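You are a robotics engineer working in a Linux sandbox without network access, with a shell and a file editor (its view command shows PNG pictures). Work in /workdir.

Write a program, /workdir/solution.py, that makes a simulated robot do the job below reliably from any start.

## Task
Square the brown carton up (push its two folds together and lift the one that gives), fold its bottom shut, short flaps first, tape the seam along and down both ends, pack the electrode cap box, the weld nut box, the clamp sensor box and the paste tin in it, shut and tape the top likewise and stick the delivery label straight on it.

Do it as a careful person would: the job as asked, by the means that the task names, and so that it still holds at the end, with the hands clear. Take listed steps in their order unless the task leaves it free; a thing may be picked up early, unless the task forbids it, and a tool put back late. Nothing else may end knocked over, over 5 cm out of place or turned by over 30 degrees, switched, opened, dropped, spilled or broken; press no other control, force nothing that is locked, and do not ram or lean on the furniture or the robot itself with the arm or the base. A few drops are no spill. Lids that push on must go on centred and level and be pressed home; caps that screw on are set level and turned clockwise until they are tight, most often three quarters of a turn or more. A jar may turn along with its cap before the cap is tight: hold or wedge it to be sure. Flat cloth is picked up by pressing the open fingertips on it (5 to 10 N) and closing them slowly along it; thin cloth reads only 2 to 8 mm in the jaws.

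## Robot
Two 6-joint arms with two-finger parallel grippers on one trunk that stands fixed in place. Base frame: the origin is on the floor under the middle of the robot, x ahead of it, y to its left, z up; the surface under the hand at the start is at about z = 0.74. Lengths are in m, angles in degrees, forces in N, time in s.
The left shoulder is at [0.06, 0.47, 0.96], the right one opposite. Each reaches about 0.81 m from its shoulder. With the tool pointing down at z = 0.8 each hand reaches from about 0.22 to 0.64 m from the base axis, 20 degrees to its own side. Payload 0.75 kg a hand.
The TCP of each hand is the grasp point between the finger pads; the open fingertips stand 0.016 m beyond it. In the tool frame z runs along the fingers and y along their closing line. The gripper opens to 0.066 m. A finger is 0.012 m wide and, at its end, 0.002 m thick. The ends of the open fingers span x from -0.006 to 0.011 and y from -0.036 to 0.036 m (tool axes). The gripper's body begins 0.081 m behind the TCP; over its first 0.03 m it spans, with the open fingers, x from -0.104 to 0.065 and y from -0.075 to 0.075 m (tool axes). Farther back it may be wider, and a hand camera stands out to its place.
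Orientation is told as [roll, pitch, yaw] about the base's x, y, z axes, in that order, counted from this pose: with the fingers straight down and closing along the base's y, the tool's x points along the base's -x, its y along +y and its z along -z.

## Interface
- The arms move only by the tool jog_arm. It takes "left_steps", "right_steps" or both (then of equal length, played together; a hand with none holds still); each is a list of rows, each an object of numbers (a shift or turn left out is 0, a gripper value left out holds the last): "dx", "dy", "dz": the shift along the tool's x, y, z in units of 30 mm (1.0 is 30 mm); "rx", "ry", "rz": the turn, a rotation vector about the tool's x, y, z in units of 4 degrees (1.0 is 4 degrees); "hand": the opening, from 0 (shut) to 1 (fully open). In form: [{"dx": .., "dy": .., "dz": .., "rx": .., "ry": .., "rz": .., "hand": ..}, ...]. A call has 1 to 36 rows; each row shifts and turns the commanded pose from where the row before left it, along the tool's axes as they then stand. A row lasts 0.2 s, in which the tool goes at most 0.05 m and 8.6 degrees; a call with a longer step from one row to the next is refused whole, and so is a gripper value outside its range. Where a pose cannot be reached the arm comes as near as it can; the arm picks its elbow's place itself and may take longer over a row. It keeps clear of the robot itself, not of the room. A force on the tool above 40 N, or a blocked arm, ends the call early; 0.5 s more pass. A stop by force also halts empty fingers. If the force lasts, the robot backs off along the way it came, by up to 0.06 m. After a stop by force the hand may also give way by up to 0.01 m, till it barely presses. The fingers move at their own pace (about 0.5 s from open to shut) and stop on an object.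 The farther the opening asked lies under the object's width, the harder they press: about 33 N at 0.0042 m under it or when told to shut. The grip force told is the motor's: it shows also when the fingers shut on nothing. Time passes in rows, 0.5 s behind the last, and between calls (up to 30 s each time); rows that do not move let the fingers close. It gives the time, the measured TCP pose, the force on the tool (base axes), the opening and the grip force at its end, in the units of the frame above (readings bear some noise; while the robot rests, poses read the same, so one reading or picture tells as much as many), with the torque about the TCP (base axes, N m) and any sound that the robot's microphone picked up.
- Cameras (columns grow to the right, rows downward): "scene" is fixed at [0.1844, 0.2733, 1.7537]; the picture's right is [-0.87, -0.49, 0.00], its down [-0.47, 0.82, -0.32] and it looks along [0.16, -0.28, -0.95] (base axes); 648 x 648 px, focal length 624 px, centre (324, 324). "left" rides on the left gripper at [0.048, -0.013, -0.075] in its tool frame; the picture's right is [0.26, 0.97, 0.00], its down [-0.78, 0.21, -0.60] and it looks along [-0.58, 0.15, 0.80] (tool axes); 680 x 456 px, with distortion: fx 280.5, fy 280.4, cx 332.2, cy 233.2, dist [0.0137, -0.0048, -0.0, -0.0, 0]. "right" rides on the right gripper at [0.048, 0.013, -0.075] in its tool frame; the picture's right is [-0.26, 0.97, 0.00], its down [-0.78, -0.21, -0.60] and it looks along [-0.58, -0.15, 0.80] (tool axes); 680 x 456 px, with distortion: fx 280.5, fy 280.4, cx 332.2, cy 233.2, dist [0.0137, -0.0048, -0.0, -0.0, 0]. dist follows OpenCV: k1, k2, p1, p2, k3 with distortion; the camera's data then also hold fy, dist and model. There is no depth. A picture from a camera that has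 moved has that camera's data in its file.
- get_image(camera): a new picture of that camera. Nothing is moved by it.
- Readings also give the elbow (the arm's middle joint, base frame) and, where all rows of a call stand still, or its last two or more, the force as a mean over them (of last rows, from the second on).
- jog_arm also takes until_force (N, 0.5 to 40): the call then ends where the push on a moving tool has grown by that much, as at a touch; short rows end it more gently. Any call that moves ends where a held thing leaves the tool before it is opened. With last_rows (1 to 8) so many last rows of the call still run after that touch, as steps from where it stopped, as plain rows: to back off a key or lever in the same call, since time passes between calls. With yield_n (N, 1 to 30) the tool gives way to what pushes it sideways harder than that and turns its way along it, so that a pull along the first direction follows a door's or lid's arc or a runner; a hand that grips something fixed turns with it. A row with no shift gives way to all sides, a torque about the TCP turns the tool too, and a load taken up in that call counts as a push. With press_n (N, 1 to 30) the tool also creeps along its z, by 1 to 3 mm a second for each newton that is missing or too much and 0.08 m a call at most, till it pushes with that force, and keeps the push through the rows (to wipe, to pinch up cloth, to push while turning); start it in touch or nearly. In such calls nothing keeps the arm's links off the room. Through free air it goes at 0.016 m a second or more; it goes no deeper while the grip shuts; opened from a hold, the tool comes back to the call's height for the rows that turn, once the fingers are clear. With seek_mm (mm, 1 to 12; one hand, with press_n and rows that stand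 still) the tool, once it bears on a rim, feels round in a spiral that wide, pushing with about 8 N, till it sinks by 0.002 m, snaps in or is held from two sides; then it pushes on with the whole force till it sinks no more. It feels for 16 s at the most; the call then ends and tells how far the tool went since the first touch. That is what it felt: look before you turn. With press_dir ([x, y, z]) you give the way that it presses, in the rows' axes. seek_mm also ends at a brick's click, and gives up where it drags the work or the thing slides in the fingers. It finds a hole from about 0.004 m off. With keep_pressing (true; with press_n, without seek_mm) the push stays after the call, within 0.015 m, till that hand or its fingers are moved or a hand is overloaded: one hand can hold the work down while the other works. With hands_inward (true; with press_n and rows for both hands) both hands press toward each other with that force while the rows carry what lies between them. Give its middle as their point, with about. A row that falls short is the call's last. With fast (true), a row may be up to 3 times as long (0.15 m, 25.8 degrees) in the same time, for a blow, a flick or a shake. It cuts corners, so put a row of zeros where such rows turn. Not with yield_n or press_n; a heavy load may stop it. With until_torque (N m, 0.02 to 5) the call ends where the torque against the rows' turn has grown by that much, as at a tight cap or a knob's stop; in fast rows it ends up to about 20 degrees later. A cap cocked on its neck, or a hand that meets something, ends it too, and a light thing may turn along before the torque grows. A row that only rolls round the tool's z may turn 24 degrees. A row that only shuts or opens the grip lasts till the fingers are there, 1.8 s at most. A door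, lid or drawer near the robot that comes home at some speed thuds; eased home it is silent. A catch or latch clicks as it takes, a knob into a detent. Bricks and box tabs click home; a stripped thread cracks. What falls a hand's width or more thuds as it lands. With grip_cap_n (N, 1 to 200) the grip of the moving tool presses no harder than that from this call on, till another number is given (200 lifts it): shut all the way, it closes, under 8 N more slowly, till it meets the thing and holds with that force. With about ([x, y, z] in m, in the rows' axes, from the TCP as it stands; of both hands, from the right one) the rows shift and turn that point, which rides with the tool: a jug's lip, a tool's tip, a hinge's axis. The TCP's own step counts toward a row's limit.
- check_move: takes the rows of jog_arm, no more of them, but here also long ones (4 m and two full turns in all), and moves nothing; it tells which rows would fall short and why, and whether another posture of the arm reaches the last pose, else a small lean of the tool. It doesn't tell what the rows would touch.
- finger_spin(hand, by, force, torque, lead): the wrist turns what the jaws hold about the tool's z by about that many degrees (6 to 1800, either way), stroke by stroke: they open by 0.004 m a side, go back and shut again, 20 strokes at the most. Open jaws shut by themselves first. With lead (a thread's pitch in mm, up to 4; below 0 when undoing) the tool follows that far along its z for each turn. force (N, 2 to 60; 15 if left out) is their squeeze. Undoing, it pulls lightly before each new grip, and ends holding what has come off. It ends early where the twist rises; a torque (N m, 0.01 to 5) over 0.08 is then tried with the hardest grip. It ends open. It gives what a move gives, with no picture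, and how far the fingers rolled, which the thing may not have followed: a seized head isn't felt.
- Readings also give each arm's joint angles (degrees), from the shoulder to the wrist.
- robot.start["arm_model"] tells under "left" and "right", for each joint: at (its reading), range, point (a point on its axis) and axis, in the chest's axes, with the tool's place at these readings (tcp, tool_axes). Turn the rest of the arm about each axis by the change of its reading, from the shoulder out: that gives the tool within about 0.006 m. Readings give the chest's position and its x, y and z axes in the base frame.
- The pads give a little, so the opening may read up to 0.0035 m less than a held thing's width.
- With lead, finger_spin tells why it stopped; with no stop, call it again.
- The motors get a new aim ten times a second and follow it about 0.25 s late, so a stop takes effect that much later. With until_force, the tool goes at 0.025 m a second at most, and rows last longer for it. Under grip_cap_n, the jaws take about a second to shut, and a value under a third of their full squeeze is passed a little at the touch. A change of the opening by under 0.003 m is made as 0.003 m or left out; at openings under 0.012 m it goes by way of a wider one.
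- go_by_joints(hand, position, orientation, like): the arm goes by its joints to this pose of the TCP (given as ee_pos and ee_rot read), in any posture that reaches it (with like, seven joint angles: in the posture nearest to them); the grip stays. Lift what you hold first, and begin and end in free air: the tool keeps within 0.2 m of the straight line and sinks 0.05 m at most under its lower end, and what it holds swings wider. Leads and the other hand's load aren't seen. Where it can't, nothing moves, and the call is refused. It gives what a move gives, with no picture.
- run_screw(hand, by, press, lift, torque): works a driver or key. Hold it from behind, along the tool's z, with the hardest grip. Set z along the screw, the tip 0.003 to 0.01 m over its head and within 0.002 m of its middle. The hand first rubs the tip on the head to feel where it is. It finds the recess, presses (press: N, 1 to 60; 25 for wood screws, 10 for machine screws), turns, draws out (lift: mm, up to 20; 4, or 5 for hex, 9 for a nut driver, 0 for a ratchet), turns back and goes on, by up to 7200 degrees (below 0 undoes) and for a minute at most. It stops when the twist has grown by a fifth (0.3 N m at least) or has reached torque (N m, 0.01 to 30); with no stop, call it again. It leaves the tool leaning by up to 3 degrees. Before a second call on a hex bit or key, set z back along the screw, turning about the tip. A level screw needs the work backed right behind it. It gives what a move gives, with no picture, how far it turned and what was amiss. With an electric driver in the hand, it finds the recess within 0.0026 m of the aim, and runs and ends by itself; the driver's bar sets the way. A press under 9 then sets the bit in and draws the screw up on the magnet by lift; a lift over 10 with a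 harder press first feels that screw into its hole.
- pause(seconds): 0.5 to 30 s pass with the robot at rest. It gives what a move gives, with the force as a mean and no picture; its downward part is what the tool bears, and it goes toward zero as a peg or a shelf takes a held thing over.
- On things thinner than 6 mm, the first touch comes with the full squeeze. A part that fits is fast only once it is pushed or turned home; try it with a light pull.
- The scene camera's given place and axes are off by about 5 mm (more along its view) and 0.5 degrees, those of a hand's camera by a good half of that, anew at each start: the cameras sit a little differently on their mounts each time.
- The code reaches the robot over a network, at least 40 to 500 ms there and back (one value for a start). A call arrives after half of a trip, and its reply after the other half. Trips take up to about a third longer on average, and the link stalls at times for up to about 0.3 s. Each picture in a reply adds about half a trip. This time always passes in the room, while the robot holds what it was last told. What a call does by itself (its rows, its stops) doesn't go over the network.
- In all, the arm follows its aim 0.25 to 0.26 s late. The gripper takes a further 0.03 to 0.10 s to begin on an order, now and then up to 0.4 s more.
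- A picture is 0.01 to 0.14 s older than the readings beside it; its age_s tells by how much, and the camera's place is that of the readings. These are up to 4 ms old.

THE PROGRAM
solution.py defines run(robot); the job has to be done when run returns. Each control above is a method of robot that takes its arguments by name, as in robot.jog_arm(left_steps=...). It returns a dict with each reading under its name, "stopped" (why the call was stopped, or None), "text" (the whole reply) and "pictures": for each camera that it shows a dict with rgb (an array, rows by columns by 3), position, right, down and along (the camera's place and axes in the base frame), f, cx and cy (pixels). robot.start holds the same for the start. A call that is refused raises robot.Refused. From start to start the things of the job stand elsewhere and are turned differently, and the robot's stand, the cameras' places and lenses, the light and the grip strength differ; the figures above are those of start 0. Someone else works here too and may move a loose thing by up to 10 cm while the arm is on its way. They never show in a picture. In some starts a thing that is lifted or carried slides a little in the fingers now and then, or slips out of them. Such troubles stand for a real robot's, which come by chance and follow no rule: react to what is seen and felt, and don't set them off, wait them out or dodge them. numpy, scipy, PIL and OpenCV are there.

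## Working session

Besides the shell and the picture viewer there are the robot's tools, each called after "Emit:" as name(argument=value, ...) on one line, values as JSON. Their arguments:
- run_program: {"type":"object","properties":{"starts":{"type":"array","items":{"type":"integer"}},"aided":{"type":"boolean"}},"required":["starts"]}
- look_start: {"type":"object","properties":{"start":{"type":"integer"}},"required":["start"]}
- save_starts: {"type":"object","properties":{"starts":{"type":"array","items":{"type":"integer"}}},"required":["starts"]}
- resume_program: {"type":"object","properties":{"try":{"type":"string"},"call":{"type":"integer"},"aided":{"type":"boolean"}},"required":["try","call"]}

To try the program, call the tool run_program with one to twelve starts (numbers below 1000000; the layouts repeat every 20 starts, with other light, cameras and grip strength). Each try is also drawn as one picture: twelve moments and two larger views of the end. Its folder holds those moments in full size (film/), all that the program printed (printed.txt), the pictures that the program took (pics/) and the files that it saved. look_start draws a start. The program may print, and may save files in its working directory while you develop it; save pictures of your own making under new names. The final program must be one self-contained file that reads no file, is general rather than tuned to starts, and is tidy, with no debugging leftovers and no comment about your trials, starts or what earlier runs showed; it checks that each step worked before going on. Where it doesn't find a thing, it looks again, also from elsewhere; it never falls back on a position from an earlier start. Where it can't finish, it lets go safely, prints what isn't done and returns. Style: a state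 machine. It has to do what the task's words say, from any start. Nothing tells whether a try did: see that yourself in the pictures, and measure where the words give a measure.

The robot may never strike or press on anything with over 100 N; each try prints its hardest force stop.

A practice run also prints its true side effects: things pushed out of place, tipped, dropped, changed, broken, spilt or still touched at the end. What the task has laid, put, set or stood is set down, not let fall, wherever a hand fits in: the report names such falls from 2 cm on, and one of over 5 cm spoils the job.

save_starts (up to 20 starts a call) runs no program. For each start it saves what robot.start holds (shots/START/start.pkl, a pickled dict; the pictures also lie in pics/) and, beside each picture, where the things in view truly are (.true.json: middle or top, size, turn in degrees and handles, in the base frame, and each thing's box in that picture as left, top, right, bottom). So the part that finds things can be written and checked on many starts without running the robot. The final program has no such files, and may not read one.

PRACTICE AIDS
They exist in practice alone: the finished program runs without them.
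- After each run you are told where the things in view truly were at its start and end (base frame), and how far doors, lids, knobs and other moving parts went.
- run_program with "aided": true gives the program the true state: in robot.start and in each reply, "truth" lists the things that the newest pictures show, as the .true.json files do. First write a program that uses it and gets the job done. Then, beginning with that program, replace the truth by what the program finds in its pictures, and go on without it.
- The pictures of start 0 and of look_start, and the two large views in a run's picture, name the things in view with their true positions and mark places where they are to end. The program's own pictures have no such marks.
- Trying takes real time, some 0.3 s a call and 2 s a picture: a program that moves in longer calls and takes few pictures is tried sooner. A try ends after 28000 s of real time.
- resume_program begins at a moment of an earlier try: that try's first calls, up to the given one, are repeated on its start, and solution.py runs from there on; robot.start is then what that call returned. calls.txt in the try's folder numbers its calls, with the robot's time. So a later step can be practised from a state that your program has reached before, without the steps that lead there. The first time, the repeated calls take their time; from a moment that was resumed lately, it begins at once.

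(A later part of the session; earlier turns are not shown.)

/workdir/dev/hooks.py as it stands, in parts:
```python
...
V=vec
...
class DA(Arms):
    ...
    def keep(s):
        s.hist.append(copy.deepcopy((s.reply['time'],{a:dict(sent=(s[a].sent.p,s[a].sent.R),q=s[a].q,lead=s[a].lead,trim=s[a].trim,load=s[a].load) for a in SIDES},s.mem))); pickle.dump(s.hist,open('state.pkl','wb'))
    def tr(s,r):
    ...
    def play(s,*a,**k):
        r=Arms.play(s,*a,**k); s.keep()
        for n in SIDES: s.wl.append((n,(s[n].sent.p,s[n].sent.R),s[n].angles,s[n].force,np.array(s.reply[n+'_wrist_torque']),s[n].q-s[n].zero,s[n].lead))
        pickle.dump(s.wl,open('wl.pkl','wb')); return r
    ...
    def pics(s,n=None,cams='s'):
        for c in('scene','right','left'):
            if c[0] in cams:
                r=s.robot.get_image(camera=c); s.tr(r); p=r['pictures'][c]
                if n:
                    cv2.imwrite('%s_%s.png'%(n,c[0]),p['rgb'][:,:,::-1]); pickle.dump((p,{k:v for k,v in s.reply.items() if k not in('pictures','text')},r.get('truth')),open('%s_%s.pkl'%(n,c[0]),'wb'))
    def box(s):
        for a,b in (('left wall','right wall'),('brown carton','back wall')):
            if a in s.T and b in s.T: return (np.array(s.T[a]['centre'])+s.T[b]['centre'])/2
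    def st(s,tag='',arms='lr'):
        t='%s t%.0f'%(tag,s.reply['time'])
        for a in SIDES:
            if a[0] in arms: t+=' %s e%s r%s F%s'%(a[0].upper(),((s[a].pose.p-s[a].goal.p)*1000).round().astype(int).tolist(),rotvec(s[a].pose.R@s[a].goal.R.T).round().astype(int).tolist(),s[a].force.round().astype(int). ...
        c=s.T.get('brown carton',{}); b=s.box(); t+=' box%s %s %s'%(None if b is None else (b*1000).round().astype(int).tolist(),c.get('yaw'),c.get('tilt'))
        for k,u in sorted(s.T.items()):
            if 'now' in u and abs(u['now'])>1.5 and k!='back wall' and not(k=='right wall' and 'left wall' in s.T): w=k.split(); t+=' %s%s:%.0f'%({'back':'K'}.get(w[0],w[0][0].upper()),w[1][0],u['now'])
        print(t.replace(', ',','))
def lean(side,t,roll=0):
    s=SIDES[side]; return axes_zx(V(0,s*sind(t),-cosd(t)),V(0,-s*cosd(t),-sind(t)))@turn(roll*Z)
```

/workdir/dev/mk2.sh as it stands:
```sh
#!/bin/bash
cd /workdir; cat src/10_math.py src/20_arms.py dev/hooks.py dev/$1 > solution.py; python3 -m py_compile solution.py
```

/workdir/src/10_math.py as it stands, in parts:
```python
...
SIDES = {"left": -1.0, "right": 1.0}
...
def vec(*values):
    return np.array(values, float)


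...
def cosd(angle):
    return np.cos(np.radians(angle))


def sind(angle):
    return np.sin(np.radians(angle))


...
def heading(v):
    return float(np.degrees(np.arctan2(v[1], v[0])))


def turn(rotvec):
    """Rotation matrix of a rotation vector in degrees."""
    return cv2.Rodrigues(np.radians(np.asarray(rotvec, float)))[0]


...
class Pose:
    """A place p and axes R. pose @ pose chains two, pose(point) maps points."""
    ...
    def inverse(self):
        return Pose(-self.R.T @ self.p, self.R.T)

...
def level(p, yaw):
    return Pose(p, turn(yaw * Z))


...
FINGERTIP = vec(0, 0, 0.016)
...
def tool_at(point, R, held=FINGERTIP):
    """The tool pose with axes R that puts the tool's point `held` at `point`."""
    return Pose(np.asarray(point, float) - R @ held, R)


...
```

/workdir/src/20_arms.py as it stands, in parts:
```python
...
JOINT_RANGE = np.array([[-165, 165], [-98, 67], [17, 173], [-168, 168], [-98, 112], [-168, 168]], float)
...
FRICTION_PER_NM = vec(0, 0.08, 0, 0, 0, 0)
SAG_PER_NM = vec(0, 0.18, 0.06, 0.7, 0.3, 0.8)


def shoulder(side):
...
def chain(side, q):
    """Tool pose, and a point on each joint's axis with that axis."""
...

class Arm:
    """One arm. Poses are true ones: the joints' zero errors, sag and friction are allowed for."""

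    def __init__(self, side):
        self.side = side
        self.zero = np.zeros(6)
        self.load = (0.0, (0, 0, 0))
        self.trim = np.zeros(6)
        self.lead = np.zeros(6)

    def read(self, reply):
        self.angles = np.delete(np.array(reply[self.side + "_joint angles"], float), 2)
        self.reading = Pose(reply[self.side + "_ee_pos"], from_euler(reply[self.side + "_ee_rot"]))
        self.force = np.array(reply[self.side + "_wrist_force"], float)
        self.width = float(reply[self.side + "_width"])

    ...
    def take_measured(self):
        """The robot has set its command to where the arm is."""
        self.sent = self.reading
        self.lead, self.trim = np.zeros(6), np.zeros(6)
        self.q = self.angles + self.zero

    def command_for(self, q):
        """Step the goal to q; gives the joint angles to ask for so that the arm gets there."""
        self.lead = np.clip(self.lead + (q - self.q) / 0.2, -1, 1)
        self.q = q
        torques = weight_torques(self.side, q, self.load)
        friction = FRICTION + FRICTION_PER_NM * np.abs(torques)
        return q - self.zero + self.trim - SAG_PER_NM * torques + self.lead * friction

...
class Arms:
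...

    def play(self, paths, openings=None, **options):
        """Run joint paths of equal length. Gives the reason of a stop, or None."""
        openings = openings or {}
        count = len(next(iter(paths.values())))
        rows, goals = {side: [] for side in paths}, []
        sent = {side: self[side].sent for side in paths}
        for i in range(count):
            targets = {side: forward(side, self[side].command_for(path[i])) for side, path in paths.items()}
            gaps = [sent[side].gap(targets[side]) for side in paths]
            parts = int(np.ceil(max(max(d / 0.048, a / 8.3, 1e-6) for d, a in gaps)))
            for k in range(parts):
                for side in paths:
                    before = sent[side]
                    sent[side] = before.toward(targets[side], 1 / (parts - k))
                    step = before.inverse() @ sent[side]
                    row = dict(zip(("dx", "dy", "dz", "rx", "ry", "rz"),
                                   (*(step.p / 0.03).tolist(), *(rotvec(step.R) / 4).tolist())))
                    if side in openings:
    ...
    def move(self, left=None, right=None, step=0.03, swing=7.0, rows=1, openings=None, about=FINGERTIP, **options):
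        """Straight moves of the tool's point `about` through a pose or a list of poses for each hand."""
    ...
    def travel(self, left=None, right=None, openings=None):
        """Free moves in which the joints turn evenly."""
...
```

```bash
cd /workdir; head -12 runs/023_start7/printed.txt | cut -c1-200; cat > dev/stiff.py <<'E'
import sys,pickle,glob; sys.path.insert(0,'dev')
exec(open('src/10_math.py').read()+open('src/20_arms.py').read())
np.set_printoptions(precision=2,suppress=True,linewidth=200)
L=pickle.load(open('runs/028_start7/wl.pkl','rb'))
for side in SIDES:
  D=[];Tq=[]
  for a,sent,q,F,T,qg,lead in L:
    if a!=side: continue
    qc=inverse(a,Pose(*sent),q)
    t,P,Ax=chain(a,q); J=np.vstack([np.cross(Ax,t.p-P).T,Ax.T]); tau=J.T@np.r_[F,T]
    D.append(q-qc); Tq.append(tau)
    if len(D)<12: print(a[0],q-qc,tau)
  D=np.array(D);Tq=np.array(Tq)
  for j in range(6):
    k=np.polyfit(D[:,j],Tq[:,j],1); print(j,k,np.std(np.polyval(k,D[:,j])-Tq[:,j]).round(3),np.std(Tq[:,j]).round(3))
E
python3 dev/stiff.py
```

```text
[ 0.352 -0.202  0.829]
near t66 L[352,-50,833] F[-6,9,5] R[353,-352,838] F[2,-1,4] C[0.352,-0.199,0.742] -91.0 0  Lw:88
squeeze t68 L[365,-64,829] F[-7,18,6] R[356,-340,835] F[5,-10,-2] C[0.349,-0.199,0.742] -91.0 0  Lw:88
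lift t69 L[358,-68,863] F[9,-8,-8] R[350,-332,880] F[2,-2,-7] C[0.348,-0.226,0.758] -90.0 8  Lw:111
up t71 L[356,-38,911] F[8,-6,-9] R[352,-304,930] F[3,-4,2] C[0.33,-0.205,0.799] -93.0 12  Lw:113
45 t73 L[353,-39,913] F[2,0,-8] R[352,-303,930] F[-1,-2,2] C[0.342,-0.186,0.794] -97.0 18  Lw:115
90 t76 L[353,-39,914] F[1,-1,-5] R[351,-302,930] F[3,-2,2] C[0.348,-0.174,0.794] -105.0 26  Lw:118
down t78 L[370,-27,871] F[-6,17,8] R[352,-306,879] F[-8,-7,11] C[0.354,-0.166,0.771] -107.0 13  Lw:104
free t80 L[349,-4,862] F[7,-7,-10] R[347,-335,876] F[-6,2,5] C[0.344,-0.171,0.742] -101.0 0  Lw:88
    box [ 0.3425 -0.174   0.829 ] {'lw': 87.6, 'rw': 87.6, 'lb': 0.0, 'rb': -0.0, 'bb': 0.1}
before t84 L[343,-10,930] F[9,-8,-8] R[343,-339,939] F[9,-3,-4] C[0.344,-0.171,0.742] -101.0 0  Lw:88
    box [ 0.3425 -0.1745  0.829 ] {'lw': 87.5, 'rw': 87.5, 'lb': 0.0, 'bb': 0.1, 'rb': -0.0, 'fb': 0.6}
l [-0.23  0.43  0.57 -0.79  0.1   0.93] [ 1.19 -0.56  2.66 -0.25  1.49  0.15]
l [-0.19  0.64  0.51 -0.44  0.24  0.44] [ 0.54 -1.11  1.55 -0.37  1.2  -0.1 ]
l [-0.94  0.61  0.86 -0.08  0.26 -0.2 ] [-0.49 -0.86  3.03 -0.48  1.55  0.09]
l [-2.1   0.76  0.91 -0.71  0.19  0.12] [-1.32 -0.83  4.07 -0.75  1.78  0.06]
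l [-2.68  0.63  1.06 -0.9   0.18  0.12] [-2.28  0.24  5.24 -1.01  1.73  0.11]
l [-3.35  0.78  1.12 -1.07  0.14  0.09] [-3.36  0.21  5.56 -1.15  1.74  0.09]
l [-4.02  0.63  1.51 -1.03  0.07 -0.04] [-4.26  0.22  5.76 -1.23  1.65  0.12]
l [-4.12  2.69  1.19 -1.41 -0.35  0.52] [-5.54  5.92  5.35 -1.42 -0.32  0.1 ]
l [-4.12  2.41  1.15 -1.26 -0.31  0.41] [-5.17  4.93  4.55 -1.28 -0.2   0.13]
l [-1.92  2.37  0.98 -0.91 -0.17  0.28] [-3.04  4.31  3.23 -1.36 -0.21 -0.16]
l [-0.12  2.25  0.9   0.   -0.23 -0.16] [-0.26  4.18  2.31 -0.42 -0.05  0.07]
0 [ 1.04 -0.27] 0.783 1.764
1 [ 2.65 -2.27] 0.772 2.209
2 [ 6.34 -2.62] 0.798 2.617
3 [ 0.86 -0.14] 0.283 0.529
4 [2.64 0.09] 1.114 1.206
5 [0.07 0.03] 0.094 0.097
r [ 0.1   0.11 -0.29 -0.5  -0.46  0.4 ] [-0.61 -0.86 -1.17  0.69  0.23  0.  ]
r [-0.23  0.22  0.38 -0.27 -0.56  0.3 ] [ 0.88 -0.86  1.46 -1.1   0.84  0.02]
r [-0.92  0.31 -0.58  0.18 -0.24  0.37] [-2.2  -1.25 -1.61  1.13  0.51  0.06]
r [-2.4   0.36 -0.69  0.42 -0.25  0.57] [-3.8  -1.25 -1.66  1.44  0.5   0.1 ]
r [-3.01  0.34 -0.62  0.53 -0.21  0.49] [-4.48 -1.15 -1.58  1.6   0.46  0.13]
r [-3.62  0.32 -0.74  0.53 -0.27  0.59] [-4.76 -1.23 -1.53  1.64  0.49  0.09]
r [-4.13  0.3  -0.75  0.72 -0.23  0.58] [-5.73 -0.98 -1.43  1.88  0.25  0.1 ]
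r [-3.73  0.97 -0.67  0.8  -0.01  0.43] [-5.34  1.93 -1.4   2.11 -1.43  0.06]
r [-3.23  1.14 -0.78  0.65  0.32  0.53] [-4.83  1.88 -1.26  2.   -1.23  0.08]
r [-1.43  1.63 -0.54  0.38  0.49  0.16] [-3.72  2.08 -0.75  1.56 -1.31  0.1 ]
r [ 0.07  1.17 -0.32 -0.03 -0.12  0.18] [-0.77  2.25 -0.25  0.49 -1.77 -0.02]
0 [1.58 0.36] 0.792 2.535
1 [ 2.56 -1.15] 0.605 1.324
2 [2.62 0.27] 0.414 1.696
3 [ 2.46 -0.2 ] 0.876 1.175
4 [-2.81 -0.51] 0.569 0.943
5 [0.07 0.03] 0.034 0.04
```

```bash
cd /workdir; python3 - <<'E'
s=open('src/20_arms.py').read()
s=s.replace("SAG_PER_NM = vec(0, 0.18, 0.06, 0.7, 0.3, 0.8)\n","SAG_PER_NM = vec(0, 0.18, 0.06, 0.7, 0.3, 0.8)\nGIVE_PER_NM = vec(0.85, 0.22, 0.25, 1.0, 0.8, 1.0)\n")
s=s.replace('''class Arm:
''','''def push_torques(side, q, force, point):
    """The joint torques with which the tool's `point` pushes with `force`."""
    tool, points, axes = chain(side, q)
    return np.cross(axes, tool(point) - points) @ force


class Arm:
''')
s=s.replace('''        self.trim = np.zeros(6)
        self.lead = np.zeros(6)

    def read''','''        self.point = FINGERTIP

    def read''')
s=s.replace("self.lead, self.trim = np.zeros(6), np.zeros(6)","self.lead, self.trim, self.push = np.zeros(6), np.zeros(6), np.zeros(3)")
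s=s.replace("        return q - self.zero + self.trim - SAG_PER_NM * torques + self.lead * friction","""        give = GIVE_PER_NM * push_torques(self.side, q, self.push, self.point)
        return q - self.zero + self.trim - SAG_PER_NM * torques + self.lead * friction + give""")
s=s.replace("def play(self, paths, openings=None, **options):","def play(self, paths, openings=None, pushes=None, **options):")
s=s.replace("""        for i in range(count):
            targets =""","""        for i in range(count):
            for side, push in (pushes or {}).items():
                self[side].push = self[side].push + (push - self[side].push) / (count - i)
            targets =""")
open('src/20_arms.py','w').write(s)
s=open('dev/hooks.py').read()
s=s.replace("load=s[a].load)","load=s[a].load,push=s[a].push,point=s[a].point)")
open('dev/hooks.py','w').write(s)
E
cat > dev/e11.py <<'E'
def run(robot):
    d=DA(robot,7)
    d.pics(); h=0.122
    first=True
    for lt,lr,lo in ((65,0,0),(80,0,0),(50,0,0.03),(50,70,0),(70,90,0.05),(50,0,0)):
        c=d.box(); g=c+Z*0.025; print('---',lt,lr,lo)
        def both(g,gap):
            return dict(left=tool_at(g+Y*(h+gap/1000),lean('left',lt,lr)),right=tool_at(g-Y*(h+gap/1000),turn(-90*Y)@lean('right',65,180)))
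        op={'left':lo,'right':0.055}
        try:
            if first: d.travel(**both(g+Z*0.07,40),openings=op); first=False
            d.move(**both(g,25),step=0.02,openings=op); d.pics()
            d.move(**both(g,2),step=0.006); d.st('touch')
            d.move(**both(g,2),rows=4,pushes={'left':-12*Y,'right':12*Y}); d.st('sq')
            d.move(**both(g+Z*0.02,2),step=0.006); d.st('up'); print(d.T['left wall']['centre'],d.T['right wall']['centre'])
            d.move(**both(g,2),step=0.006); d.st('down')
            d.move(**both(g,2),rows=3,pushes={'left':0*Y,'right':0*Y})
            d.move(**both(g,25),step=0.01)
        except Failed as e: print(e)
E
dev/mk2.sh e11.py
```

```text
(no output)
```

Emit:
resume_program(try="022_start7", call=36, aided=true)

```text
start 7: the program ran to its end; ended at 127 s after 44 calls; force stops 0; side effects: none; picture: runs/029_start7/film.png
truly, at the start (base frame, m): brown carton middle [0.335, -0.165, 0.742], turned -90.0 degrees; electrode cap box middle [0.25, 0.025, 0.754], turned -2.0 degrees; brown carton inside top [0.29, -0.165, 0.828], turned -90.0 degrees; weld nut box middle [0.396, 0.162, 0.759], turned -178.0 degrees; clamp sensor box middle [0.402, 0.024, 0.757], turned 55.0 degrees; paste tin middle [0.276, 0.214, 0.758], turned 58.0 degrees; delivery label middle [0.5, 0.075, 0.815], turned -90.0 degrees; brown carton back top flap middle [0.429, -0.335, 0.752], turned to 0.0 degrees (shut 90.0, open 0.0); brown carton back wall middle [0.335, -0.335, 0.752], turned to 178.0 degrees (shut 90.0, open 0.0); leaflet middle [0.669, -0.27, 0.873], turned -90.0 degrees; brown carton front top flap middle [0.429, -0.165, 0.742], turned to 0.0 degrees (shut 90.0, open 0.0); brown carton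 left top flap middle [0.425, -0.13, 0.749], turned to 0.0 degrees (shut 90.0, open 0.0); brown carton left wall middle [0.335, -0.13, 0.749], turned to 2.0 degrees (shut 90.0, open 0.0); brown carton back bottom flap middle [0.241, -0.335, 0.752], turned to 0.0 degrees (shut 90.0, open 0.0); red tape gun middle [0.374, -0.566, 0.769], turned 10.0 degrees; brown carton front bottom flap middle [0.241, -0.165, 0.742], turned to 0.0 degrees (shut 90.0, open 0.0)
truly, at the end (base frame, m): brown carton middle [0.354, -0.207, 0.742], turned -91.0 degrees; electrode cap box middle [0.25, 0.025, 0.754], turned -2.0 degrees; weld nut box middle [0.396, 0.162, 0.759], turned -178.0 degrees; clamp sensor box middle [0.404, 0.024, 0.757], turned 56.0 degrees; paste tin middle [0.276, 0.214, 0.758], turned 58.0 degrees; delivery label middle [0.5, 0.075, 0.815], turned -90.0 degrees; brown carton right wall middle [0.351, -0.333, 0.829], turned to 87.6 degrees (shut 90.0, open 0.0); brown carton left wall middle [0.356, -0.089, 0.829], turned to 87.6 degrees (shut 90.0, open 0.0); brown carton right bottom flap middle [0.261, -0.331, 0.828], turned to -0.0 degrees (shut 90.0, open 0.0); brown carton left bottom flap middle [0.266, -0.087, 0.829], turned to 0.0 degrees (shut 90.0, open 0.0); brown carton right top flap middle [0.441, -0.334, 0.828], turned to -0.0 degrees (shut 90.0, open 0.0); brown carton left top flap middle [0.446, -0.091, 0.829], turned to 0.0 degrees (shut 90.0, open 0.0); brown carton back wall middle [0.354, -0.214, 0.915], turned to 92.4 degrees (shut 90.0, open 0.0); brown carton back bottom flap middle [0.26, -0.212, 0.915], turned to 0.0 degrees (shut 90.0, open 0.0); brown carton back top flap middle [0.447, -0.216, 0.915], turned to 0.0 degrees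 (shut 90.0, open 0.0); red tape gun middle [0.374, -0.566, 0.769], turned 10.0 degrees
truly, parts that move: brown carton back top flap turns from 90 (shut) to 0 (open) degrees: 0 at the start, 0 to 0 on the way, 0 at the end; brown carton back wall turns from 90 (shut) to 0 (open) degrees: 178 at the start, 89.9 to 178 on the way, 92.4 at the end; brown carton front top flap turns from 90 (shut) to 0 (open) degrees: 0 at the start, 0 to 0 on the way, 0 at the end; brown carton left top flap turns from 90 (shut) to 0 (open) degrees: 0 at the start, 0 to 0 on the way, 0 at the end; brown carton left wall turns from 90 (shut) to 0 (open) degrees: 2 at the start, 2 to 90.1 on the way, 87.6 at the end; brown carton back bottom flap turns from 90 (shut) to 0 (open) degrees: 0 at the start, 0 to 0 on the way, 0 at the end; brown carton front bottom flap turns from 90 (shut) to 0 (open) degrees: 0 at the start, 0 to 0.1 on the way, 0.1 at the end; brown carton left bottom flap turns from 90 (shut) to 0 (open) degrees: 0 at the start, 0 to 0 on the way, 0 at the end
--- 65 0 0
touch t70 L e[-1,1,0] r[0,0,0] F[-7,10,5] R e[1,-1,0] r[0,0,0] F[4,-3,0] box[352,-200,829] -91.0 0 Lw:89
sq t72 L e[1,0,0] r[0,0,0] F[-3,19,5] R e[0,0,0] r[0,0,0] F[2,-13,1] box[352,-202,829] -91.0 0 Lw:90
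up t74 L e[0,0,0] r[0,0,0] F[4,8,-9] R e[1,0,1] r[0,0,0] F[4,-14,-10] box[352,-202,839] -91.0 5 Lw:84
[0.355, -0.08, 0.829] [0.35, -0.323, 0.85]
down t75 L e[1,0,3] r[0,0,0] F[-6,22,6] R e[0,0,1] r[0,0,0] F[-4,-14,6] box[352,-201,829] -91.0 0 Lw:89
--- 80 0 0
touch t82 L e[0,1,1] r[0,0,0] F[-6,9,6] R e[1,-1,-1] r[0,0,0] F[3,-3,-3] box[354,-202,829] -91.0 0 Lw:89
sq t83 L e[3,0,1] r[0,0,1] F[-4,19,3] R e[1,0,0] r[0,0,0] F[4,-15,-3] box[354,-203,829] -92.0 0 Lw:90
up t85 L e[1,1,-3] r[0,0,0] F[8,3,-11] R e[1,1,1] r[0,0,0] F[4,-13,-11] box[354,-202,847] -91.0 1 Lw:89
[0.356, -0.081, 0.845] [0.351, -0.324, 0.85]
down t86 L e[1,1,1] r[0,0,0] F[-7,22,6] R e[0,1,2] r[0,0,0] F[-4,-12,6] box[354,-202,830] -92.0 0 Lw:90
--- 50 0 0.03
touch t93 L e[0,2,0] r[0,0,0] F[-7,11,3] R e[3,-2,1] r[0,0,0] F[4,-4,3] box[354,-205,829] -91.0 0 Lw:88
sq t95 L e[2,1,1] r[0,-1,0] F[-6,23,4] R e[2,-1,1] r[0,0,0] F[2,-13,-1] box[352,-205,829] -91.0 0 Lw:90
up t97 L e[-1,0,0] r[0,0,0] F[1,10,-8] R e[3,-1,1] r[0,0,0] F[4,-14,-10] box[352,-205,839] -91.0 5 Lw:84
[0.353, -0.084, 0.829] [0.351, -0.326, 0.849]
down t98 L e[2,1,3] r[0,-1,0] F[2,12,6] R e[2,-1,2] r[0,0,0] F[-3,-13,7] box[352,-205,829] -91.0 0 Lw:90
--- 50 70 0
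touch t106 L e[0,1,1] r[0,0,0] F[-7,11,3] R e[2,-1,0] r[0,0,-1] F[4,-3,0] box[352,-207,829] -90.0 0 Lw:89
sq t108 L e[1,0,0] r[0,0,0] F[-7,22,2] R e[2,0,0] r[0,0,0] F[4,-15,1] box[351,-207,829] -90.0 0 Lw:90
up t110 L e[-2,1,-5] r[0,0,0] F[1,12,-10] R e[2,0,0] r[0,0,0] F[5,-15,-11] box[350,-207,846] -90.0 1 Lw:88
[0.349, -0.085, 0.844] [0.351, -0.328, 0.849]
down t111 L e[4,1,3] r[0,0,1] F[3,12,5] R e[0,0,1] r[0,0,0] F[-3,-14,6] box[352,-207,830] -91.0 0 Lw:90
--- 70 90 0.05
the left arm cannot follow its path
--- 50 0 0
touch t119 L e[0,2,0] r[0,0,0] F[-8,12,3] R e[3,-1,1] r[0,0,0] F[4,-3,0] box[352,-208,829] -91.0 0 Lw:89
sq t121 L e[3,1,1] r[0,0,1] F[-1,15,4] R e[2,0,0] r[0,0,0] F[3,-14,0] box[353,-209,829] -91.0 0 Lw:90
up t122 L e[2,1,-1] r[0,0,0] F[0,11,-7] R e[1,1,2] r[0,0,0] F[3,-14,-11] box[352,-208,839] -92.0 5 Lw:84
[0.355, -0.087, 0.829] [0.349, -0.329, 0.85]
down t124 L e[3,1,3] r[0,0,1] F[-5,18,3] R e[1,0,1] r[0,0,0] F[-4,-12,6] box[353,-208,829] -92.0 0 Lw:90
```

```bash
cd /workdir; cat > dev/e11.py <<'E'
def run(robot):
    d=DA(robot,7)
    d.pics(); h=0.122
    c=d.box(); g=c+Z*0.025
    def both(g,gap,roll=0):
        return dict(left=tool_at(g+Y*(h+gap/1000),lean('left',50,70)),right=tool_at(g-Y*(h+gap/1000),turn((roll-90)*Y)@lean('right',78,180)))
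    op={'left':0,'right':0.055}
    d.travel(**both(g+Z*0.07,40),openings=op)
    d.move(**both(g,25),step=0.02,openings=op); d.pics()
    d.move(**both(g,2),step=0.006); d.st('touch')
    d.move(**both(g,2),rows=4,pushes={'left':-14*Y,'right':14*Y}); d.st('sq')
    g=V(0.36,-0.19,0.94)
    d.move(**both(g,2),step=0.01); d.st('up')
    for a in (30,60,90):
        d.move(**both(g,2,a),swing=5); d.st(a)
    d.pics('a')
    g[2]=0.877
    d.move(**both(g,2,90),step=0.008); d.pics(); d.st('down')
    d.move(**both(g,2,90),rows=3,pushes={'left':0*Y,'right':0*Y})
    d.move(**both(g,30,90),step=0.006); d.pics('b','srl'); d.st('free')
    for k,u in d.T.items():
        if 'wall' in k or 'flap' in k or k=='brown carton': print(k,u.get('centre'),u.get('size'),u.get('now'))
E
dev/mk2.sh e11.py
```

```text
(no output)
```

Emit:
resume_program(try="022_start7", call=36, aided=true)

```text
start 7: the program ran to its end; ended at 89 s after 20 calls; force stops 0; side effects: none; picture: runs/030_start7/film.png
truly, at the start (base frame, m): brown carton middle [0.335, -0.165, 0.742], turned -90.0 degrees; electrode cap box middle [0.25, 0.025, 0.754], turned -2.0 degrees; brown carton inside top [0.29, -0.165, 0.828], turned -90.0 degrees; weld nut box middle [0.396, 0.162, 0.759], turned -178.0 degrees; clamp sensor box middle [0.402, 0.024, 0.757], turned 55.0 degrees; paste tin middle [0.276, 0.214, 0.758], turned 58.0 degrees; delivery label middle [0.5, 0.075, 0.815], turned -90.0 degrees; brown carton back top flap middle [0.429, -0.335, 0.752], turned to 0.0 degrees (shut 90.0, open 0.0); brown carton back wall middle [0.335, -0.335, 0.752], turned to 178.0 degrees (shut 90.0, open 0.0); leaflet middle [0.669, -0.27, 0.873], turned -90.0 degrees; brown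 carton front top flap middle [0.429, -0.165, 0.742], turned to 0.0 degrees (shut 90.0, open 0.0); brown carton left top flap middle [0.425, -0.13, 0.749], turned to 0.0 degrees (shut 90.0, open 0.0); brown carton left wall middle [0.335, -0.13, 0.749], turned to 2.0 degrees (shut 90.0, open 0.0); brown carton back bottom flap middle [0.241, -0.335, 0.752], turned to 0.0 degrees (shut 90.0, open 0.0); red tape gun middle [0.374, -0.566, 0.769], turned 10.0 degrees; brown carton front bottom flap middle [0.241, -0.165, 0.742], turned to 0.0 degrees (shut 90.0, open 0.0)
truly, at the end (base frame, m): brown carton middle [0.246, -0.191, 0.876], turned -88.0 degrees; electrode cap box middle [0.25, 0.025, 0.754], turned -2.0 degrees; brown carton inside top [0.333, -0.187, 0.921], turned -88.0 degrees; clamp sensor box middle [0.404, 0.024, 0.757], turned 56.0 degrees; paste tin middle [0.276, 0.214, 0.758], turned 58.0 degrees; delivery label middle [0.5, 0.075, 0.815], turned -90.0 degrees; brown carton right wall middle [0.338, -0.313, 0.876], turned to 87.5 degrees (shut 90.0, open 0.0); brown carton left wall middle [0.328, -0.069, 0.876], turned to 87.5 degrees (shut 90.0, open 0.0); brown carton left bottom flap middle [0.328, -0.069, 0.966], turned to 0.0 degrees (shut 90.0, open 0.0); brown carton right bottom flap middle [0.338, -0.313, 0.966], turned to -0.0 degrees (shut 90.0, open 0.0); brown carton right top flap middle [0.338, -0.313, 0.787], turned to -0.0 degrees (shut 90.0, open 0.0); brown carton left top flap middle [0.328, -0.069, 0.787], turned to 0.0 degrees (shut 90.0, open 0.0); brown carton back wall middle [0.42, -0.191, 0.876], turned to 92.5 degrees (shut 90.0, open 0.0); brown carton back bottom flap middle [0.42, -0.191, 0.97], turned to 0.0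 degrees (shut 90.0, open 0.0); brown carton back top flap middle [0.42, -0.191, 0.783], turned to 0.0 degrees (shut 90.0, open 0.0); brown carton front bottom flap middle [0.246, -0.191, 0.97], turned to 0.1 degrees (shut 90.0, open 0.0)
truly, parts that move: brown carton back top flap turns from 90 (shut) to 0 (open) degrees: 0 at the start, 0 to 0 on the way, 0 at the end; brown carton back wall turns from 90 (shut) to 0 (open) degrees: 178 at the start, 90.3 to 178 on the way, 92.5 at the end; brown carton front top flap turns from 90 (shut) to 0 (open) degrees: 0 at the start, 0 to 0 on the way, 0 at the end; brown carton left top flap turns from 90 (shut) to 0 (open) degrees: 0 at the start, 0 to 0 on the way, 0 at the end; brown carton left wall turns from 90 (shut) to 0 (open) degrees: 2 at the start, 2 to 89.7 on the way, 87.5 at the end; brown carton back bottom flap turns from 90 (shut) to 0 (open) degrees: 0 at the start, 0 to 0 on the way, 0 at the end; brown carton front bottom flap turns from 90 (shut) to 0 (open) degrees: 0 at the start, 0 to 0.1 on the way, 0.1 at the end; brown carton left bottom flap turns from 90 (shut) to 0 (open) degrees: 0 at the start, 0 to 0 on the way, 0 at the end
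touch t70 L e[-1,0,1] r[0,0,0] F[-6,10,4] R e[0,-1,0] r[0,0,0] F[4,-2,-1] box[352,-202,829] -91.0 0 Lw:88
sq t72 L e[1,-1,2] r[0,0,0] F[-7,24,4] R e[0,1,0] r[0,0,0] F[3,-14,0] box[352,-202,829] -91.0 0 Lw:90
up t74 L e[-6,-2,-4] r[0,0,-1] F[0,13,-9] R e[0,-1,-1] r[0,0,0] F[7,-17,-8] box[356,-192,912] -89.0 1 Lw:89
30 t76 L e[-4,-1,-3] r[0,0,0] F[0,14,-8] R e[-1,0,0] r[0,0,0] F[-2,-15,-8] box[342,-192,917] -90.0 30 Lw:88
60 t78 L e[-4,-2,-1] r[0,0,-1] F[0,11,-8] R e[-1,0,1] r[0,0,0] F[-1,-15,-7] box[334,-192,929] -89.0 60 Lw:88
90 t80 L e[-4,-2,-1] r[0,0,-1] F[0,12,-6] R e[0,0,1] r[0,0,0] F[-9,-12,2] box[330,-192,944] -88.0 90 Lw:88
down t83 L e[-3,-2,2] r[0,0,-1] F[2,12,4] R e[1,-1,2] r[0,0,0] F[-6,-15,5] box[332,-192,882] -88.0 90 Lw:87
free t87 L e[0,0,-1] r[0,0,0] F[8,-12,-5] R e[-1,1,1] r[0,0,0] F[-7,3,4] box[333,-191,876] -88.0 90 Lw:88
brown carton [0.246, -0.191, 0.876] [0.24, 0.101, 0.004] None
right wall [0.338, -0.313, 0.876] None 87.5
left wall [0.328, -0.069, 0.876] None 87.5
left bottom flap [0.328, -0.069, 0.966] None 0.0
right bottom flap [0.338, -0.313, 0.966] None -0.0
right top flap [0.338, -0.313, 0.787] None -0.0
left top flap [0.328, -0.069, 0.787] None 0.0
back wall [0.42, -0.191, 0.876] None 92.5
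back bottom flap [0.42, -0.191, 0.97] None 0.0
back top flap [0.42, -0.191, 0.783] None 0.0
front bottom flap [0.246, -0.191, 0.97] None 0.1
```

```bash
cd /workdir; tail -5 runs/030_start7/calls.txt; cat >> dev/hooks.py <<'E'
def frame(d):
    l,r=np.array(d.T['left wall']['centre']),np.array(d.T['right wall']['centre']); return level((l+r)/2,heading(l-r)-90)
E
cat > dev/e12.py <<'E'
def run(robot):
    d=DA(robot,7,30)
    d.pics(); B=frame(d); print(B.p)
    def fl(a,r=0.06,off=0.003):
        o={}
        for n,s in SIDES.items():
            p=V(0,-s*0.122,0.047)+r*V(0,s*sind(a),cosd(a))+off*V(0,-s*cosd(a),sind(a))
            o[n]=B@tool_at(p,lean(n,np.interp(a,[0,90,130],[60,40,32])))
        return o
    def arc(a0,a1):
        A=np.linspace(a0,a1,int(abs(a1-a0)/7)+2)[1:]
        d.move(**{n:[fl(a)[n] for a in A] for n in SIDES})
    d.travel(**fl(0,0.07,0.06),openings={'left':0,'right':0}); d.move(**fl(0,off=0.008),step=0.015); d.st('before')
    for a0,a1 in ((0,20),(20,45),(45,90)): arc(a0,a1); d.st(a1)
    for top in (110,130,None):
        arc(90,15); d.st('back'); arc(15,90)
        if top: arc(90,top); d.st(top); arc(top,90)
    arc(90,15); d.move(**fl(15,0.08,0.06)); d.pics('c','s'); d.st('end')
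E
dev/mk2.sh e12.py
```

```text
52 85.3 s jog_arm
53 87.1 s jog_arm
54 87.5 s get_image
55 87.9 s get_image
56 88.4 s get_image
```

Emit:
resume_program(try="030_start7", call=53, aided=true)

```text
start 7: the program ran to its end; ended at 132 s after 19 calls; force stops 0; side effects: none; picture: runs/031_start7/film.png
truly, at the start (base frame, m): brown carton middle [0.335, -0.165, 0.742], turned -90.0 degrees; electrode cap box middle [0.25, 0.025, 0.754], turned -2.0 degrees; brown carton inside top [0.29, -0.165, 0.828], turned -90.0 degrees; weld nut box middle [0.396, 0.162, 0.759], turned -178.0 degrees; clamp sensor box middle [0.402, 0.024, 0.757], turned 55.0 degrees; paste tin middle [0.276, 0.214, 0.758], turned 58.0 degrees; delivery label middle [0.5, 0.075, 0.815], turned -90.0 degrees; brown carton back top flap middle [0.429, -0.335, 0.752], turned to 0.0 degrees (shut 90.0, open 0.0); brown carton back wall middle [0.335, -0.335, 0.752], turned to 178.0 degrees (shut 90.0, open 0.0); leaflet middle [0.669, -0.27, 0.873], turned -90.0 degrees; brown carton front top flap middle [0.429, -0.165, 0.742], turned to 0.0 degrees (shut 90.0, open 0.0); brown carton left top flap middle [0.425, -0.13, 0.749], turned to 0.0 degrees (shut 90.0, open 0.0); brown carton left wall middle [0.335, -0.13, 0.749], turned to 2.0 degrees (shut 90.0, open 0.0); brown carton back bottom flap middle [0.241, -0.335, 0.752], turned to 0.0 degrees (shut 90.0, open 0.0); red tape gun middle [0.374, -0.566, 0.769], turned 10.0 degrees; brown carton front bottom flap middle [0.241, -0.165, 0.742], turned to 0.0 degrees (shut 90.0, open 0.0)
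truly, at the end (base frame, m): brown carton middle [0.245, -0.193, 0.876], turned -87.0 degrees; electrode cap box middle [0.25, 0.025, 0.754], turned -2.0 degrees; brown carton inside top [0.332, -0.188, 0.921], turned -87.0 degrees; weld nut box middle [0.396, 0.162, 0.759], turned -178.0 degrees; clamp sensor box middle [0.404, 0.024, 0.757], turned 56.0 degrees; paste tin middle [0.276, 0.214, 0.758], turned 58.0 degrees; delivery label middle [0.5, 0.075, 0.815], turned -90.0 degrees; brown carton left bottom flap middle [0.326, -0.109, 0.94], turned to 67.3 degrees (shut 90.0, open 0.0); brown carton right bottom flap middle [0.338, -0.272, 0.937], turned to 70.7 degrees (shut 90.0, open 0.0); brown carton left wall middle [0.326, -0.069, 0.876], turned to 87.7 degrees (shut 90.0, open 0.0); brown carton right wall middle [0.339, -0.313, 0.876], turned to 87.7 degrees (shut 90.0, open 0.0); brown carton back bottom flap middle [0.42, -0.19, 0.97], turned to -1.5 degrees (shut 90.0, open 0.0); brown carton front bottom flap middle [0.244, -0.193, 0.97], turned to -1.4 degrees (shut 90.0, open 0.0); brown carton back wall middle [0.419, -0.19, 0.876], turned to 92.3 degrees (shut 90.0, open 0.0); brown carton left top flap middle [0.326, -0.069, 0.787], turned to -0.0 degrees (shut 90.0, open 0.0); brown carton right top flap middle [0.339, -0.313, 0.787], turned to -0.0 degrees (shut 90.0, open 0.0)
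truly, parts that move: brown carton back top flap turns from 90 (shut) to 0 (open) degrees: 0 at the start, 0 to 0 on the way, 0 at the end; brown carton back wall turns from 90 (shut) to 0 (open) degrees: 178 at the start, 90.3 to 178 on the way, 92.3 at the end; brown carton front top flap turns from 90 (shut) to 0 (open) degrees: 0 at the start, 0 to 0 on the way, 0 at the end; brown carton left top flap turns from 90 (shut) to 0 (open) degrees: 0 at the start, 0 to 0 on the way, -0 at the end; brown carton left wall turns from 90 (shut) to 0 (open) degrees: 2 at the start, 2 to 89.7 on the way, 87.7 at the end; brown carton back bottom flap turns from 90 (shut) to 0 (open) degrees: 0 at the start, -1.5 to 0 on the way, -1.5 at the end; brown carton front bottom flap turns from 90 (shut) to 0 (open) degrees: 0 at the start, -1.4 to 0.1 on the way, -1.4 at the end; brown carton left bottom flap turns from 90 (shut) to 0 (open) degrees: 0 at the start, 0 to 128.5 on the way, 67.3 at the end
[ 0.333 -0.191  0.876]
before t95 L e[-1,1,-1] r[0,0,0] F[-6,11,0] R e[0,0,0] r[0,0,0] F[9,-2,-1] box[333,-191,876] -88.0 90 Lw:88
20 t97 L e[9,6,0] r[0,0,1] F[-7,14,1] R e[1,-6,-2] r[0,0,-1] F[-1,-5,-6] box[333,-191,876] -88.0 90 Lb:13 Lw:88 Rb:12
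45 t98 L e[11,7,3] r[0,0,1] F[-7,16,1] R e[3,-5,0] r[0,0,-1] F[-2,-4,-2] box[333,-191,876] -88.0 90 Lb:36 Lw:88 Rb:38
90 t101 L e[10,4,7] r[-1,0,1] F[-4,12,4] R e[4,-3,3] r[0,-1,-1] F[0,-4,6] box[333,-190,876] -88.0 90 Lb:85 Lw:88 Rb:92
back t104 L e[0,0,-2] r[0,0,0] F[10,-14,-2] R e[-1,1,-1] r[0,0,0] F[0,1,2] box[328,-190,876] -87.0 90 Lb:43 Lw:87 Rb:47
110 t108 L e[-2,-2,8] r[-1,0,0] F[-9,13,2] R e[0,2,2] r[0,0,0] F[2,1,6] box[332,-191,876] -87.0 90 Lb:108 Lw:88 Rb:114
back t113 L e[1,1,0] r[0,0,0] F[9,-14,-2] R e[-1,1,0] r[0,0,0] F[2,-1,4] box[332,-191,876] -87.0 90 Lb:55 Lw:88 Rb:58
130 t118 L e[-3,-4,8] r[-1,0,0] F[3,-6,6] R e[-1,4,2] r[1,0,0] F[2,3,6] box[332,-191,876] -87.0 90 Lb:128 Lw:88 Rb:134
back t124 L e[1,0,-1] r[0,0,0] F[9,-13,-2] R e[-1,0,0] r[0,0,0] F[1,1,4] box[332,-191,876] -87.0 90 Lb:67 Lw:88 Rb:71
end t131 L e[0,0,-1] r[0,0,0] F[8,-10,-2] R e[-2,1,-2] r[0,0,0] F[0,1,-7] box[332,-191,876] -87.0 90 Lb:67 Lw:88 Rb:71
```

```bash
cd /workdir; tail -4 runs/031_start7/calls.txt; cat > dev/e13.py <<'E'
def run(robot):
    d=DA(robot,7,31)
    d.pics(); B=frame(d); print(B.p)
    def fl(a,r=0.062,off=0.004):
        o={}
        for n,s in SIDES.items():
            p=V(s*0.087,0,0.0505)+r*V(-s*sind(a),0,cosd(a))+off*V(s*cosd(a),0,sind(a))
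            o[n]=B@tool_at(p,turn(np.interp(a,[0,90],[40,25])*Z)@lean(n,np.interp(a,[0,90],[58,50])))
        return o
    def push(a,f): return {n:B.R@V(-s*cosd(a),0,-sind(a))*f for n,s in SIDES.items()}
    def arc(a0,a1,f):
        A=np.linspace(a0,a1,int(abs(a1-a0)/6)+2)[1:]
        d.move(**{n:[fl(a)[n] for a in A] for n in SIDES},pushes=push(a1,f))
    d.travel(**fl(0,0.13,0.03),openings={'left':0,'right':0}); d.move(**fl(0,off=0.012),step=0.015); d.pics('a','s');d.st('before')
    for a0,a1 in ((0,10),(10,20),(20,30),(30,45),(45,60),(60,75),(75,90)): arc(a0,a1,5); d.st(a1)
    d.pics('b','slr')
    arc(90,60,3); arc(60,20,0); d.st('back');d.pics('c','s')
E
dev/mk2.sh e13.py
```

```text
69 126.6 s jog_arm
70 129.8 s jog_arm
71 131.2 s jog_arm
72 131.6 s get_image
```

Emit:
resume_program(try="031_start7", call=71, aided=true)

```text
start 7: the program crashed; ended at 132 s after 1 calls; force stops 0; side effects: none; picture: runs/032_start7/film.png
truly, at the start (base frame, m): brown carton middle [0.335, -0.165, 0.742], turned -90.0 degrees; electrode cap box middle [0.25, 0.025, 0.754], turned -2.0 degrees; brown carton inside top [0.29, -0.165, 0.828], turned -90.0 degrees; weld nut box middle [0.396, 0.162, 0.759], turned -178.0 degrees; clamp sensor box middle [0.402, 0.024, 0.757], turned 55.0 degrees; paste tin middle [0.276, 0.214, 0.758], turned 58.0 degrees; delivery label middle [0.5, 0.075, 0.815], turned -90.0 degrees; brown carton back top flap middle [0.429, -0.335, 0.752], turned to 0.0 degrees (shut 90.0, open 0.0); brown carton back wall middle [0.335, -0.335, 0.752], turned to 178.0 degrees (shut 90.0, open 0.0); leaflet middle [0.669, -0.27, 0.873], turned -90.0 degrees; brown carton front top flap middle [0.429, -0.165, 0.742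], turned to 0.0 degrees (shut 90.0, open 0.0); brown carton left top flap middle [0.425, -0.13, 0.749], turned to 0.0 degrees (shut 90.0, open 0.0); brown carton left wall middle [0.335, -0.13, 0.749], turned to 2.0 degrees (shut 90.0, open 0.0); brown carton back bottom flap middle [0.241, -0.335, 0.752], turned to 0.0 degrees (shut 90.0, open 0.0); red tape gun middle [0.374, -0.566, 0.769], turned 10.0 degrees; brown carton front bottom flap middle [0.241, -0.165, 0.742], turned to 0.0 degrees (shut 90.0, open 0.0)
truly, at the end (base frame, m): brown carton middle [0.245, -0.193, 0.876], turned -87.0 degrees; electrode cap box middle [0.25, 0.025, 0.754], turned -2.0 degrees; brown carton inside top [0.332, -0.188, 0.921], turned -87.0 degrees; weld nut box middle [0.396, 0.162, 0.759], turned -178.0 degrees; clamp sensor box middle [0.404, 0.024, 0.757], turned 56.0 degrees; paste tin middle [0.276, 0.214, 0.758], turned 58.0 degrees; delivery label middle [0.5, 0.075, 0.815], turned -90.0 degrees; brown carton left bottom flap middle [0.326, -0.109, 0.94], turned to 67.3 degrees (shut 90.0, open 0.0); brown carton right bottom flap middle [0.338, -0.272, 0.937], turned to 70.7 degrees (shut 90.0, open 0.0); brown carton left wall middle [0.326, -0.069, 0.876], turned to 87.7 degrees (shut 90.0, open 0.0); brown carton right wall middle [0.339, -0.313, 0.876], turned to 87.7 degrees (shut 90.0, open 0.0); brown carton back bottom flap middle [0.42, -0.19, 0.97], turned to -1.5 degrees (shut 90.0, open 0.0); brown carton front bottom flap middle [0.244, -0.193, 0.97], turned to -1.4 degrees (shut 90.0, open 0.0); brown carton back wall middle [0.419, -0.19, 0.876], turned to 92.3 degrees (shut 90.0, open 0.0); brown carton left top flap middle [0.326, -0.069, 0.787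], turned to -0.0 degrees (shut 90.0, open 0.0); brown carton right top flap middle [0.339, -0.313, 0.787], turned to -0.0 degrees (shut 90.0, open 0.0)
truly, parts that move: brown carton back top flap turns from 90 (shut) to 0 (open) degrees: 0 at the start, -0.8 to 1.5 on the way, 1.1 at the end; brown carton back wall turns from 90 (shut) to 0 (open) degrees: 178 at the start, 92.2 to 178 on the way, 92.3 at the end; brown carton front top flap turns from 90 (shut) to 0 (open) degrees: 0 at the start, 0 to 0.1 on the way, 0.1 at the end; brown carton left top flap turns from 90 (shut) to 0 (open) degrees: 0 at the start, 0 to 0 on the way, -0 at the end; brown carton left wall turns from 90 (shut) to 0 (open) degrees: 2 at the start, 2 to 87.8 on the way, 87.7 at the end; brown carton back bottom flap turns from 90 (shut) to 0 (open) degrees: 0 at the start, -1.5 to 0 on the way, -1.5 at the end; brown carton front bottom flap turns from 90 (shut) to 0 (open) degrees: 0 at the start, -1.4 to 0.1 on the way, -1.4 at the end; brown carton right wall turns from 90 (shut) to 0 (open) degrees: 87.5 at the start, 86.9 to 87.8 on the way, 87.7 at the end
[ 0.3325 -0.191   0.876 ]
Traceback (most recent call last):
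  File "solution.py", line 398, in run
    d.travel(**fl(0,0.13,0.03),openings={'left':0,'right':0}); d.move(**fl(0,off=0.012),step=0.015); d.pics('a','s');d.st('before')
    ~~~~~~~~^^^^^^^^^^^^^^^^^^^^^^^^^^^^^^^^^^^^^^^^^^^^^^^^^
  File "solution.py", line 321, in travel
    raise Failed("a pose is out of reach")
<run_path>.Failed: a pose is out of reach
```

```bash
cd /workdir; cat > dev/off.py <<'E'
import glob
for f in sorted(glob.glob('/workdir/src/[12]*.py')): exec(open(f).read())
exec(open('/workdir/dev/hooks.py').read())
def ikf(side,pose,near=None):
    J=JOINT_RANGE.copy(); JOINT_RANGE[:]=[-400,400]; q=inverse(side,pose,near); JOINT_RANGE[:]=J
    if q is None: return 'FAR'
    return str(q.round().astype(int).tolist())+('' if np.all(q>=J[:,0]) and np.all(q<=J[:,1]) else '!!')
E
python3 - <<'E'
exec(open('/workdir/dev/off.py').read())
for cx,cy in ((0.33,-0.19),(0.5,-0.19),(0.5,-0.3)):
 B=level((cx,cy,0.876),0)
 for sw in (1,-1):
  print('centre',cx,cy,'left does the','front' if sw==1 else 'back')
  for az in (15,25,40):
   for t in (58,75):
    print(az,t,[ikf(n,B@tool_at(V(sw*s*0.1,0,0.112),turn(sw*az*Z)@lean(n,t))) for n,s in SIDES.items()])
E
```

```text
centre 0.33 -0.19 left does the front
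15 58 ['[76, 32, 74, -2, 16, 3]', '[14, 19, 95, 60, 79, -111]']
15 75 ['[76, 31, 86, -177, 13, 177]!!', '[10, 25, 98, 75, 86, -123]']
25 58 ['[79, 33, 72, -35, 22, 41]', '[14, 25, 86, 56, 88, -113]']
25 75 ['[80, 32, 85, -128, 19, 133]', '[11, 31, 88, 70, 94, -121]']
40 58 ['[84, 37, 65, -52, 37, 65]', '[16, 34, 70, 52, 102, -115]']
40 75 ['[86, 37, 77, -98, 35, 110]', '[13, 40, 71, 65, 108, -119]']
centre 0.33 -0.19 left does the back
15 58 ['FAR', '[40, -31, 150, 76, 30, -94]']
15 75 ['FAR', '[34, -25, 160, 118, 46, -140]']
25 58 ['FAR', '[51, -34, 152, 67, 13, -74]']
25 75 ['FAR', '[48, -29, 163, 148, 32, -157]']
40 58 ['FAR', '[69, -34, 152, -72, 17, 82]']
40 75 ['FAR', '[73, -28, 162, -138, 35, 150]']
centre 0.5 -0.19 left does the front
15 58 ['[59, 49, 43, 25, 34, -30]', 'FAR']
15 75 ['[58, 45, 62, 94, 16, -99]', '[8, 68, 18, 76, 98, -87]!!']
25 58 ['[62, 47, 47, 5, 29, -6]', 'FAR']
25 75 ['[62, 43, 65, 136, 4, -137]', 'FAR']
40 58 ['[67, 49, 43, -26, 34, 31]', 'FAR']
40 75 ['[68, 45, 62, -94, 17, 99]', 'FAR']
centre 0.5 -0.19 left does the back
15 58 ['FAR', '[19, -1, 123, 74, 47, -105]']
15 75 ['FAR', '[15, 4, 130, 101, 58, -134]']
25 58 ['FAR', '[23, -5, 128, 79, 35, -102]']
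25 75 ['FAR', '[20, 0, 136, 114, 49, -139]']
40 58 ['FAR', '[32, -9, 132, 89, 15, -99]']
40 75 ['FAR', '[30, -5, 142, 146, 36, -157]']
centre 0.5 -0.3 left does the front
15 58 ['FAR', '[-1, 61, 19, 59, 108, -90]']
15 75 ['FAR', '[-3, 63, 26, 74, 108, -94]']
25 58 ['FAR', 'FAR']
25 75 ['FAR', 'FAR']
40 58 ['FAR', 'FAR']
40 75 ['FAR', 'FAR']
centre 0.5 -0.3 left does the back
15 58 ['FAR', '[-1, -4, 126, 68, 63, -113]']
15 75 ['FAR', '[-6, 3, 132, 85, 73, -133]']
25 58 ['FAR', '[1, -9, 132, 72, 53, -110]']
25 75 ['FAR', '[-4, -2, 139, 94, 65, -135]']
40 58 ['FAR', '[8, -17, 139, 79, 36, -103]']
40 75 ['FAR', '[3, -10, 148, 114, 51, -140]']
```

```bash
cd /workdir; sed -i 's/\[0,90\],\[40,25\]/[0,90],[30,20]/; s/fl(0,0.13,0.03)/fl(0,0.10,0.02)/' dev/e13.py; dev/mk2.sh e13.py; python3 - <<'E'
exec(open('/workdir/dev/off.py').read())
B=level((0.3325,-0.191,0.876),3)
def fl(a,r=0.062,off=0.004):
        o={}
        for n,s in SIDES.items():
            p=V(s*0.087,0,0.0505)+r*V(-s*sind(a),0,cosd(a))+off*V(s*cosd(a),0,sind(a))
            o[n]=B@tool_at(p,turn(np.interp(a,[0,90],[30,20])*Z)@lean(n,np.interp(a,[0,90],[58,50])))
        return o
for o in (fl(0,.1,.02),fl(0,off=.012),fl(45),fl(90)): print([ikf(n,p) for n,p in o.items()])
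E
```

```text
['[83, 34, 62, -40, 35, 48]', '[15, 30, 70, 55, 100, -108]']
['[82, 36, 66, -45, 30, 55]', '[15, 30, 77, 54, 95, -114]']
['[74, 39, 62, -22, 27, 27]', '[18, 18, 97, 53, 83, -116]']
['[70, 43, 60, -6, 27, 7]', '[19, 15, 109, 54, 72, -119]']
```

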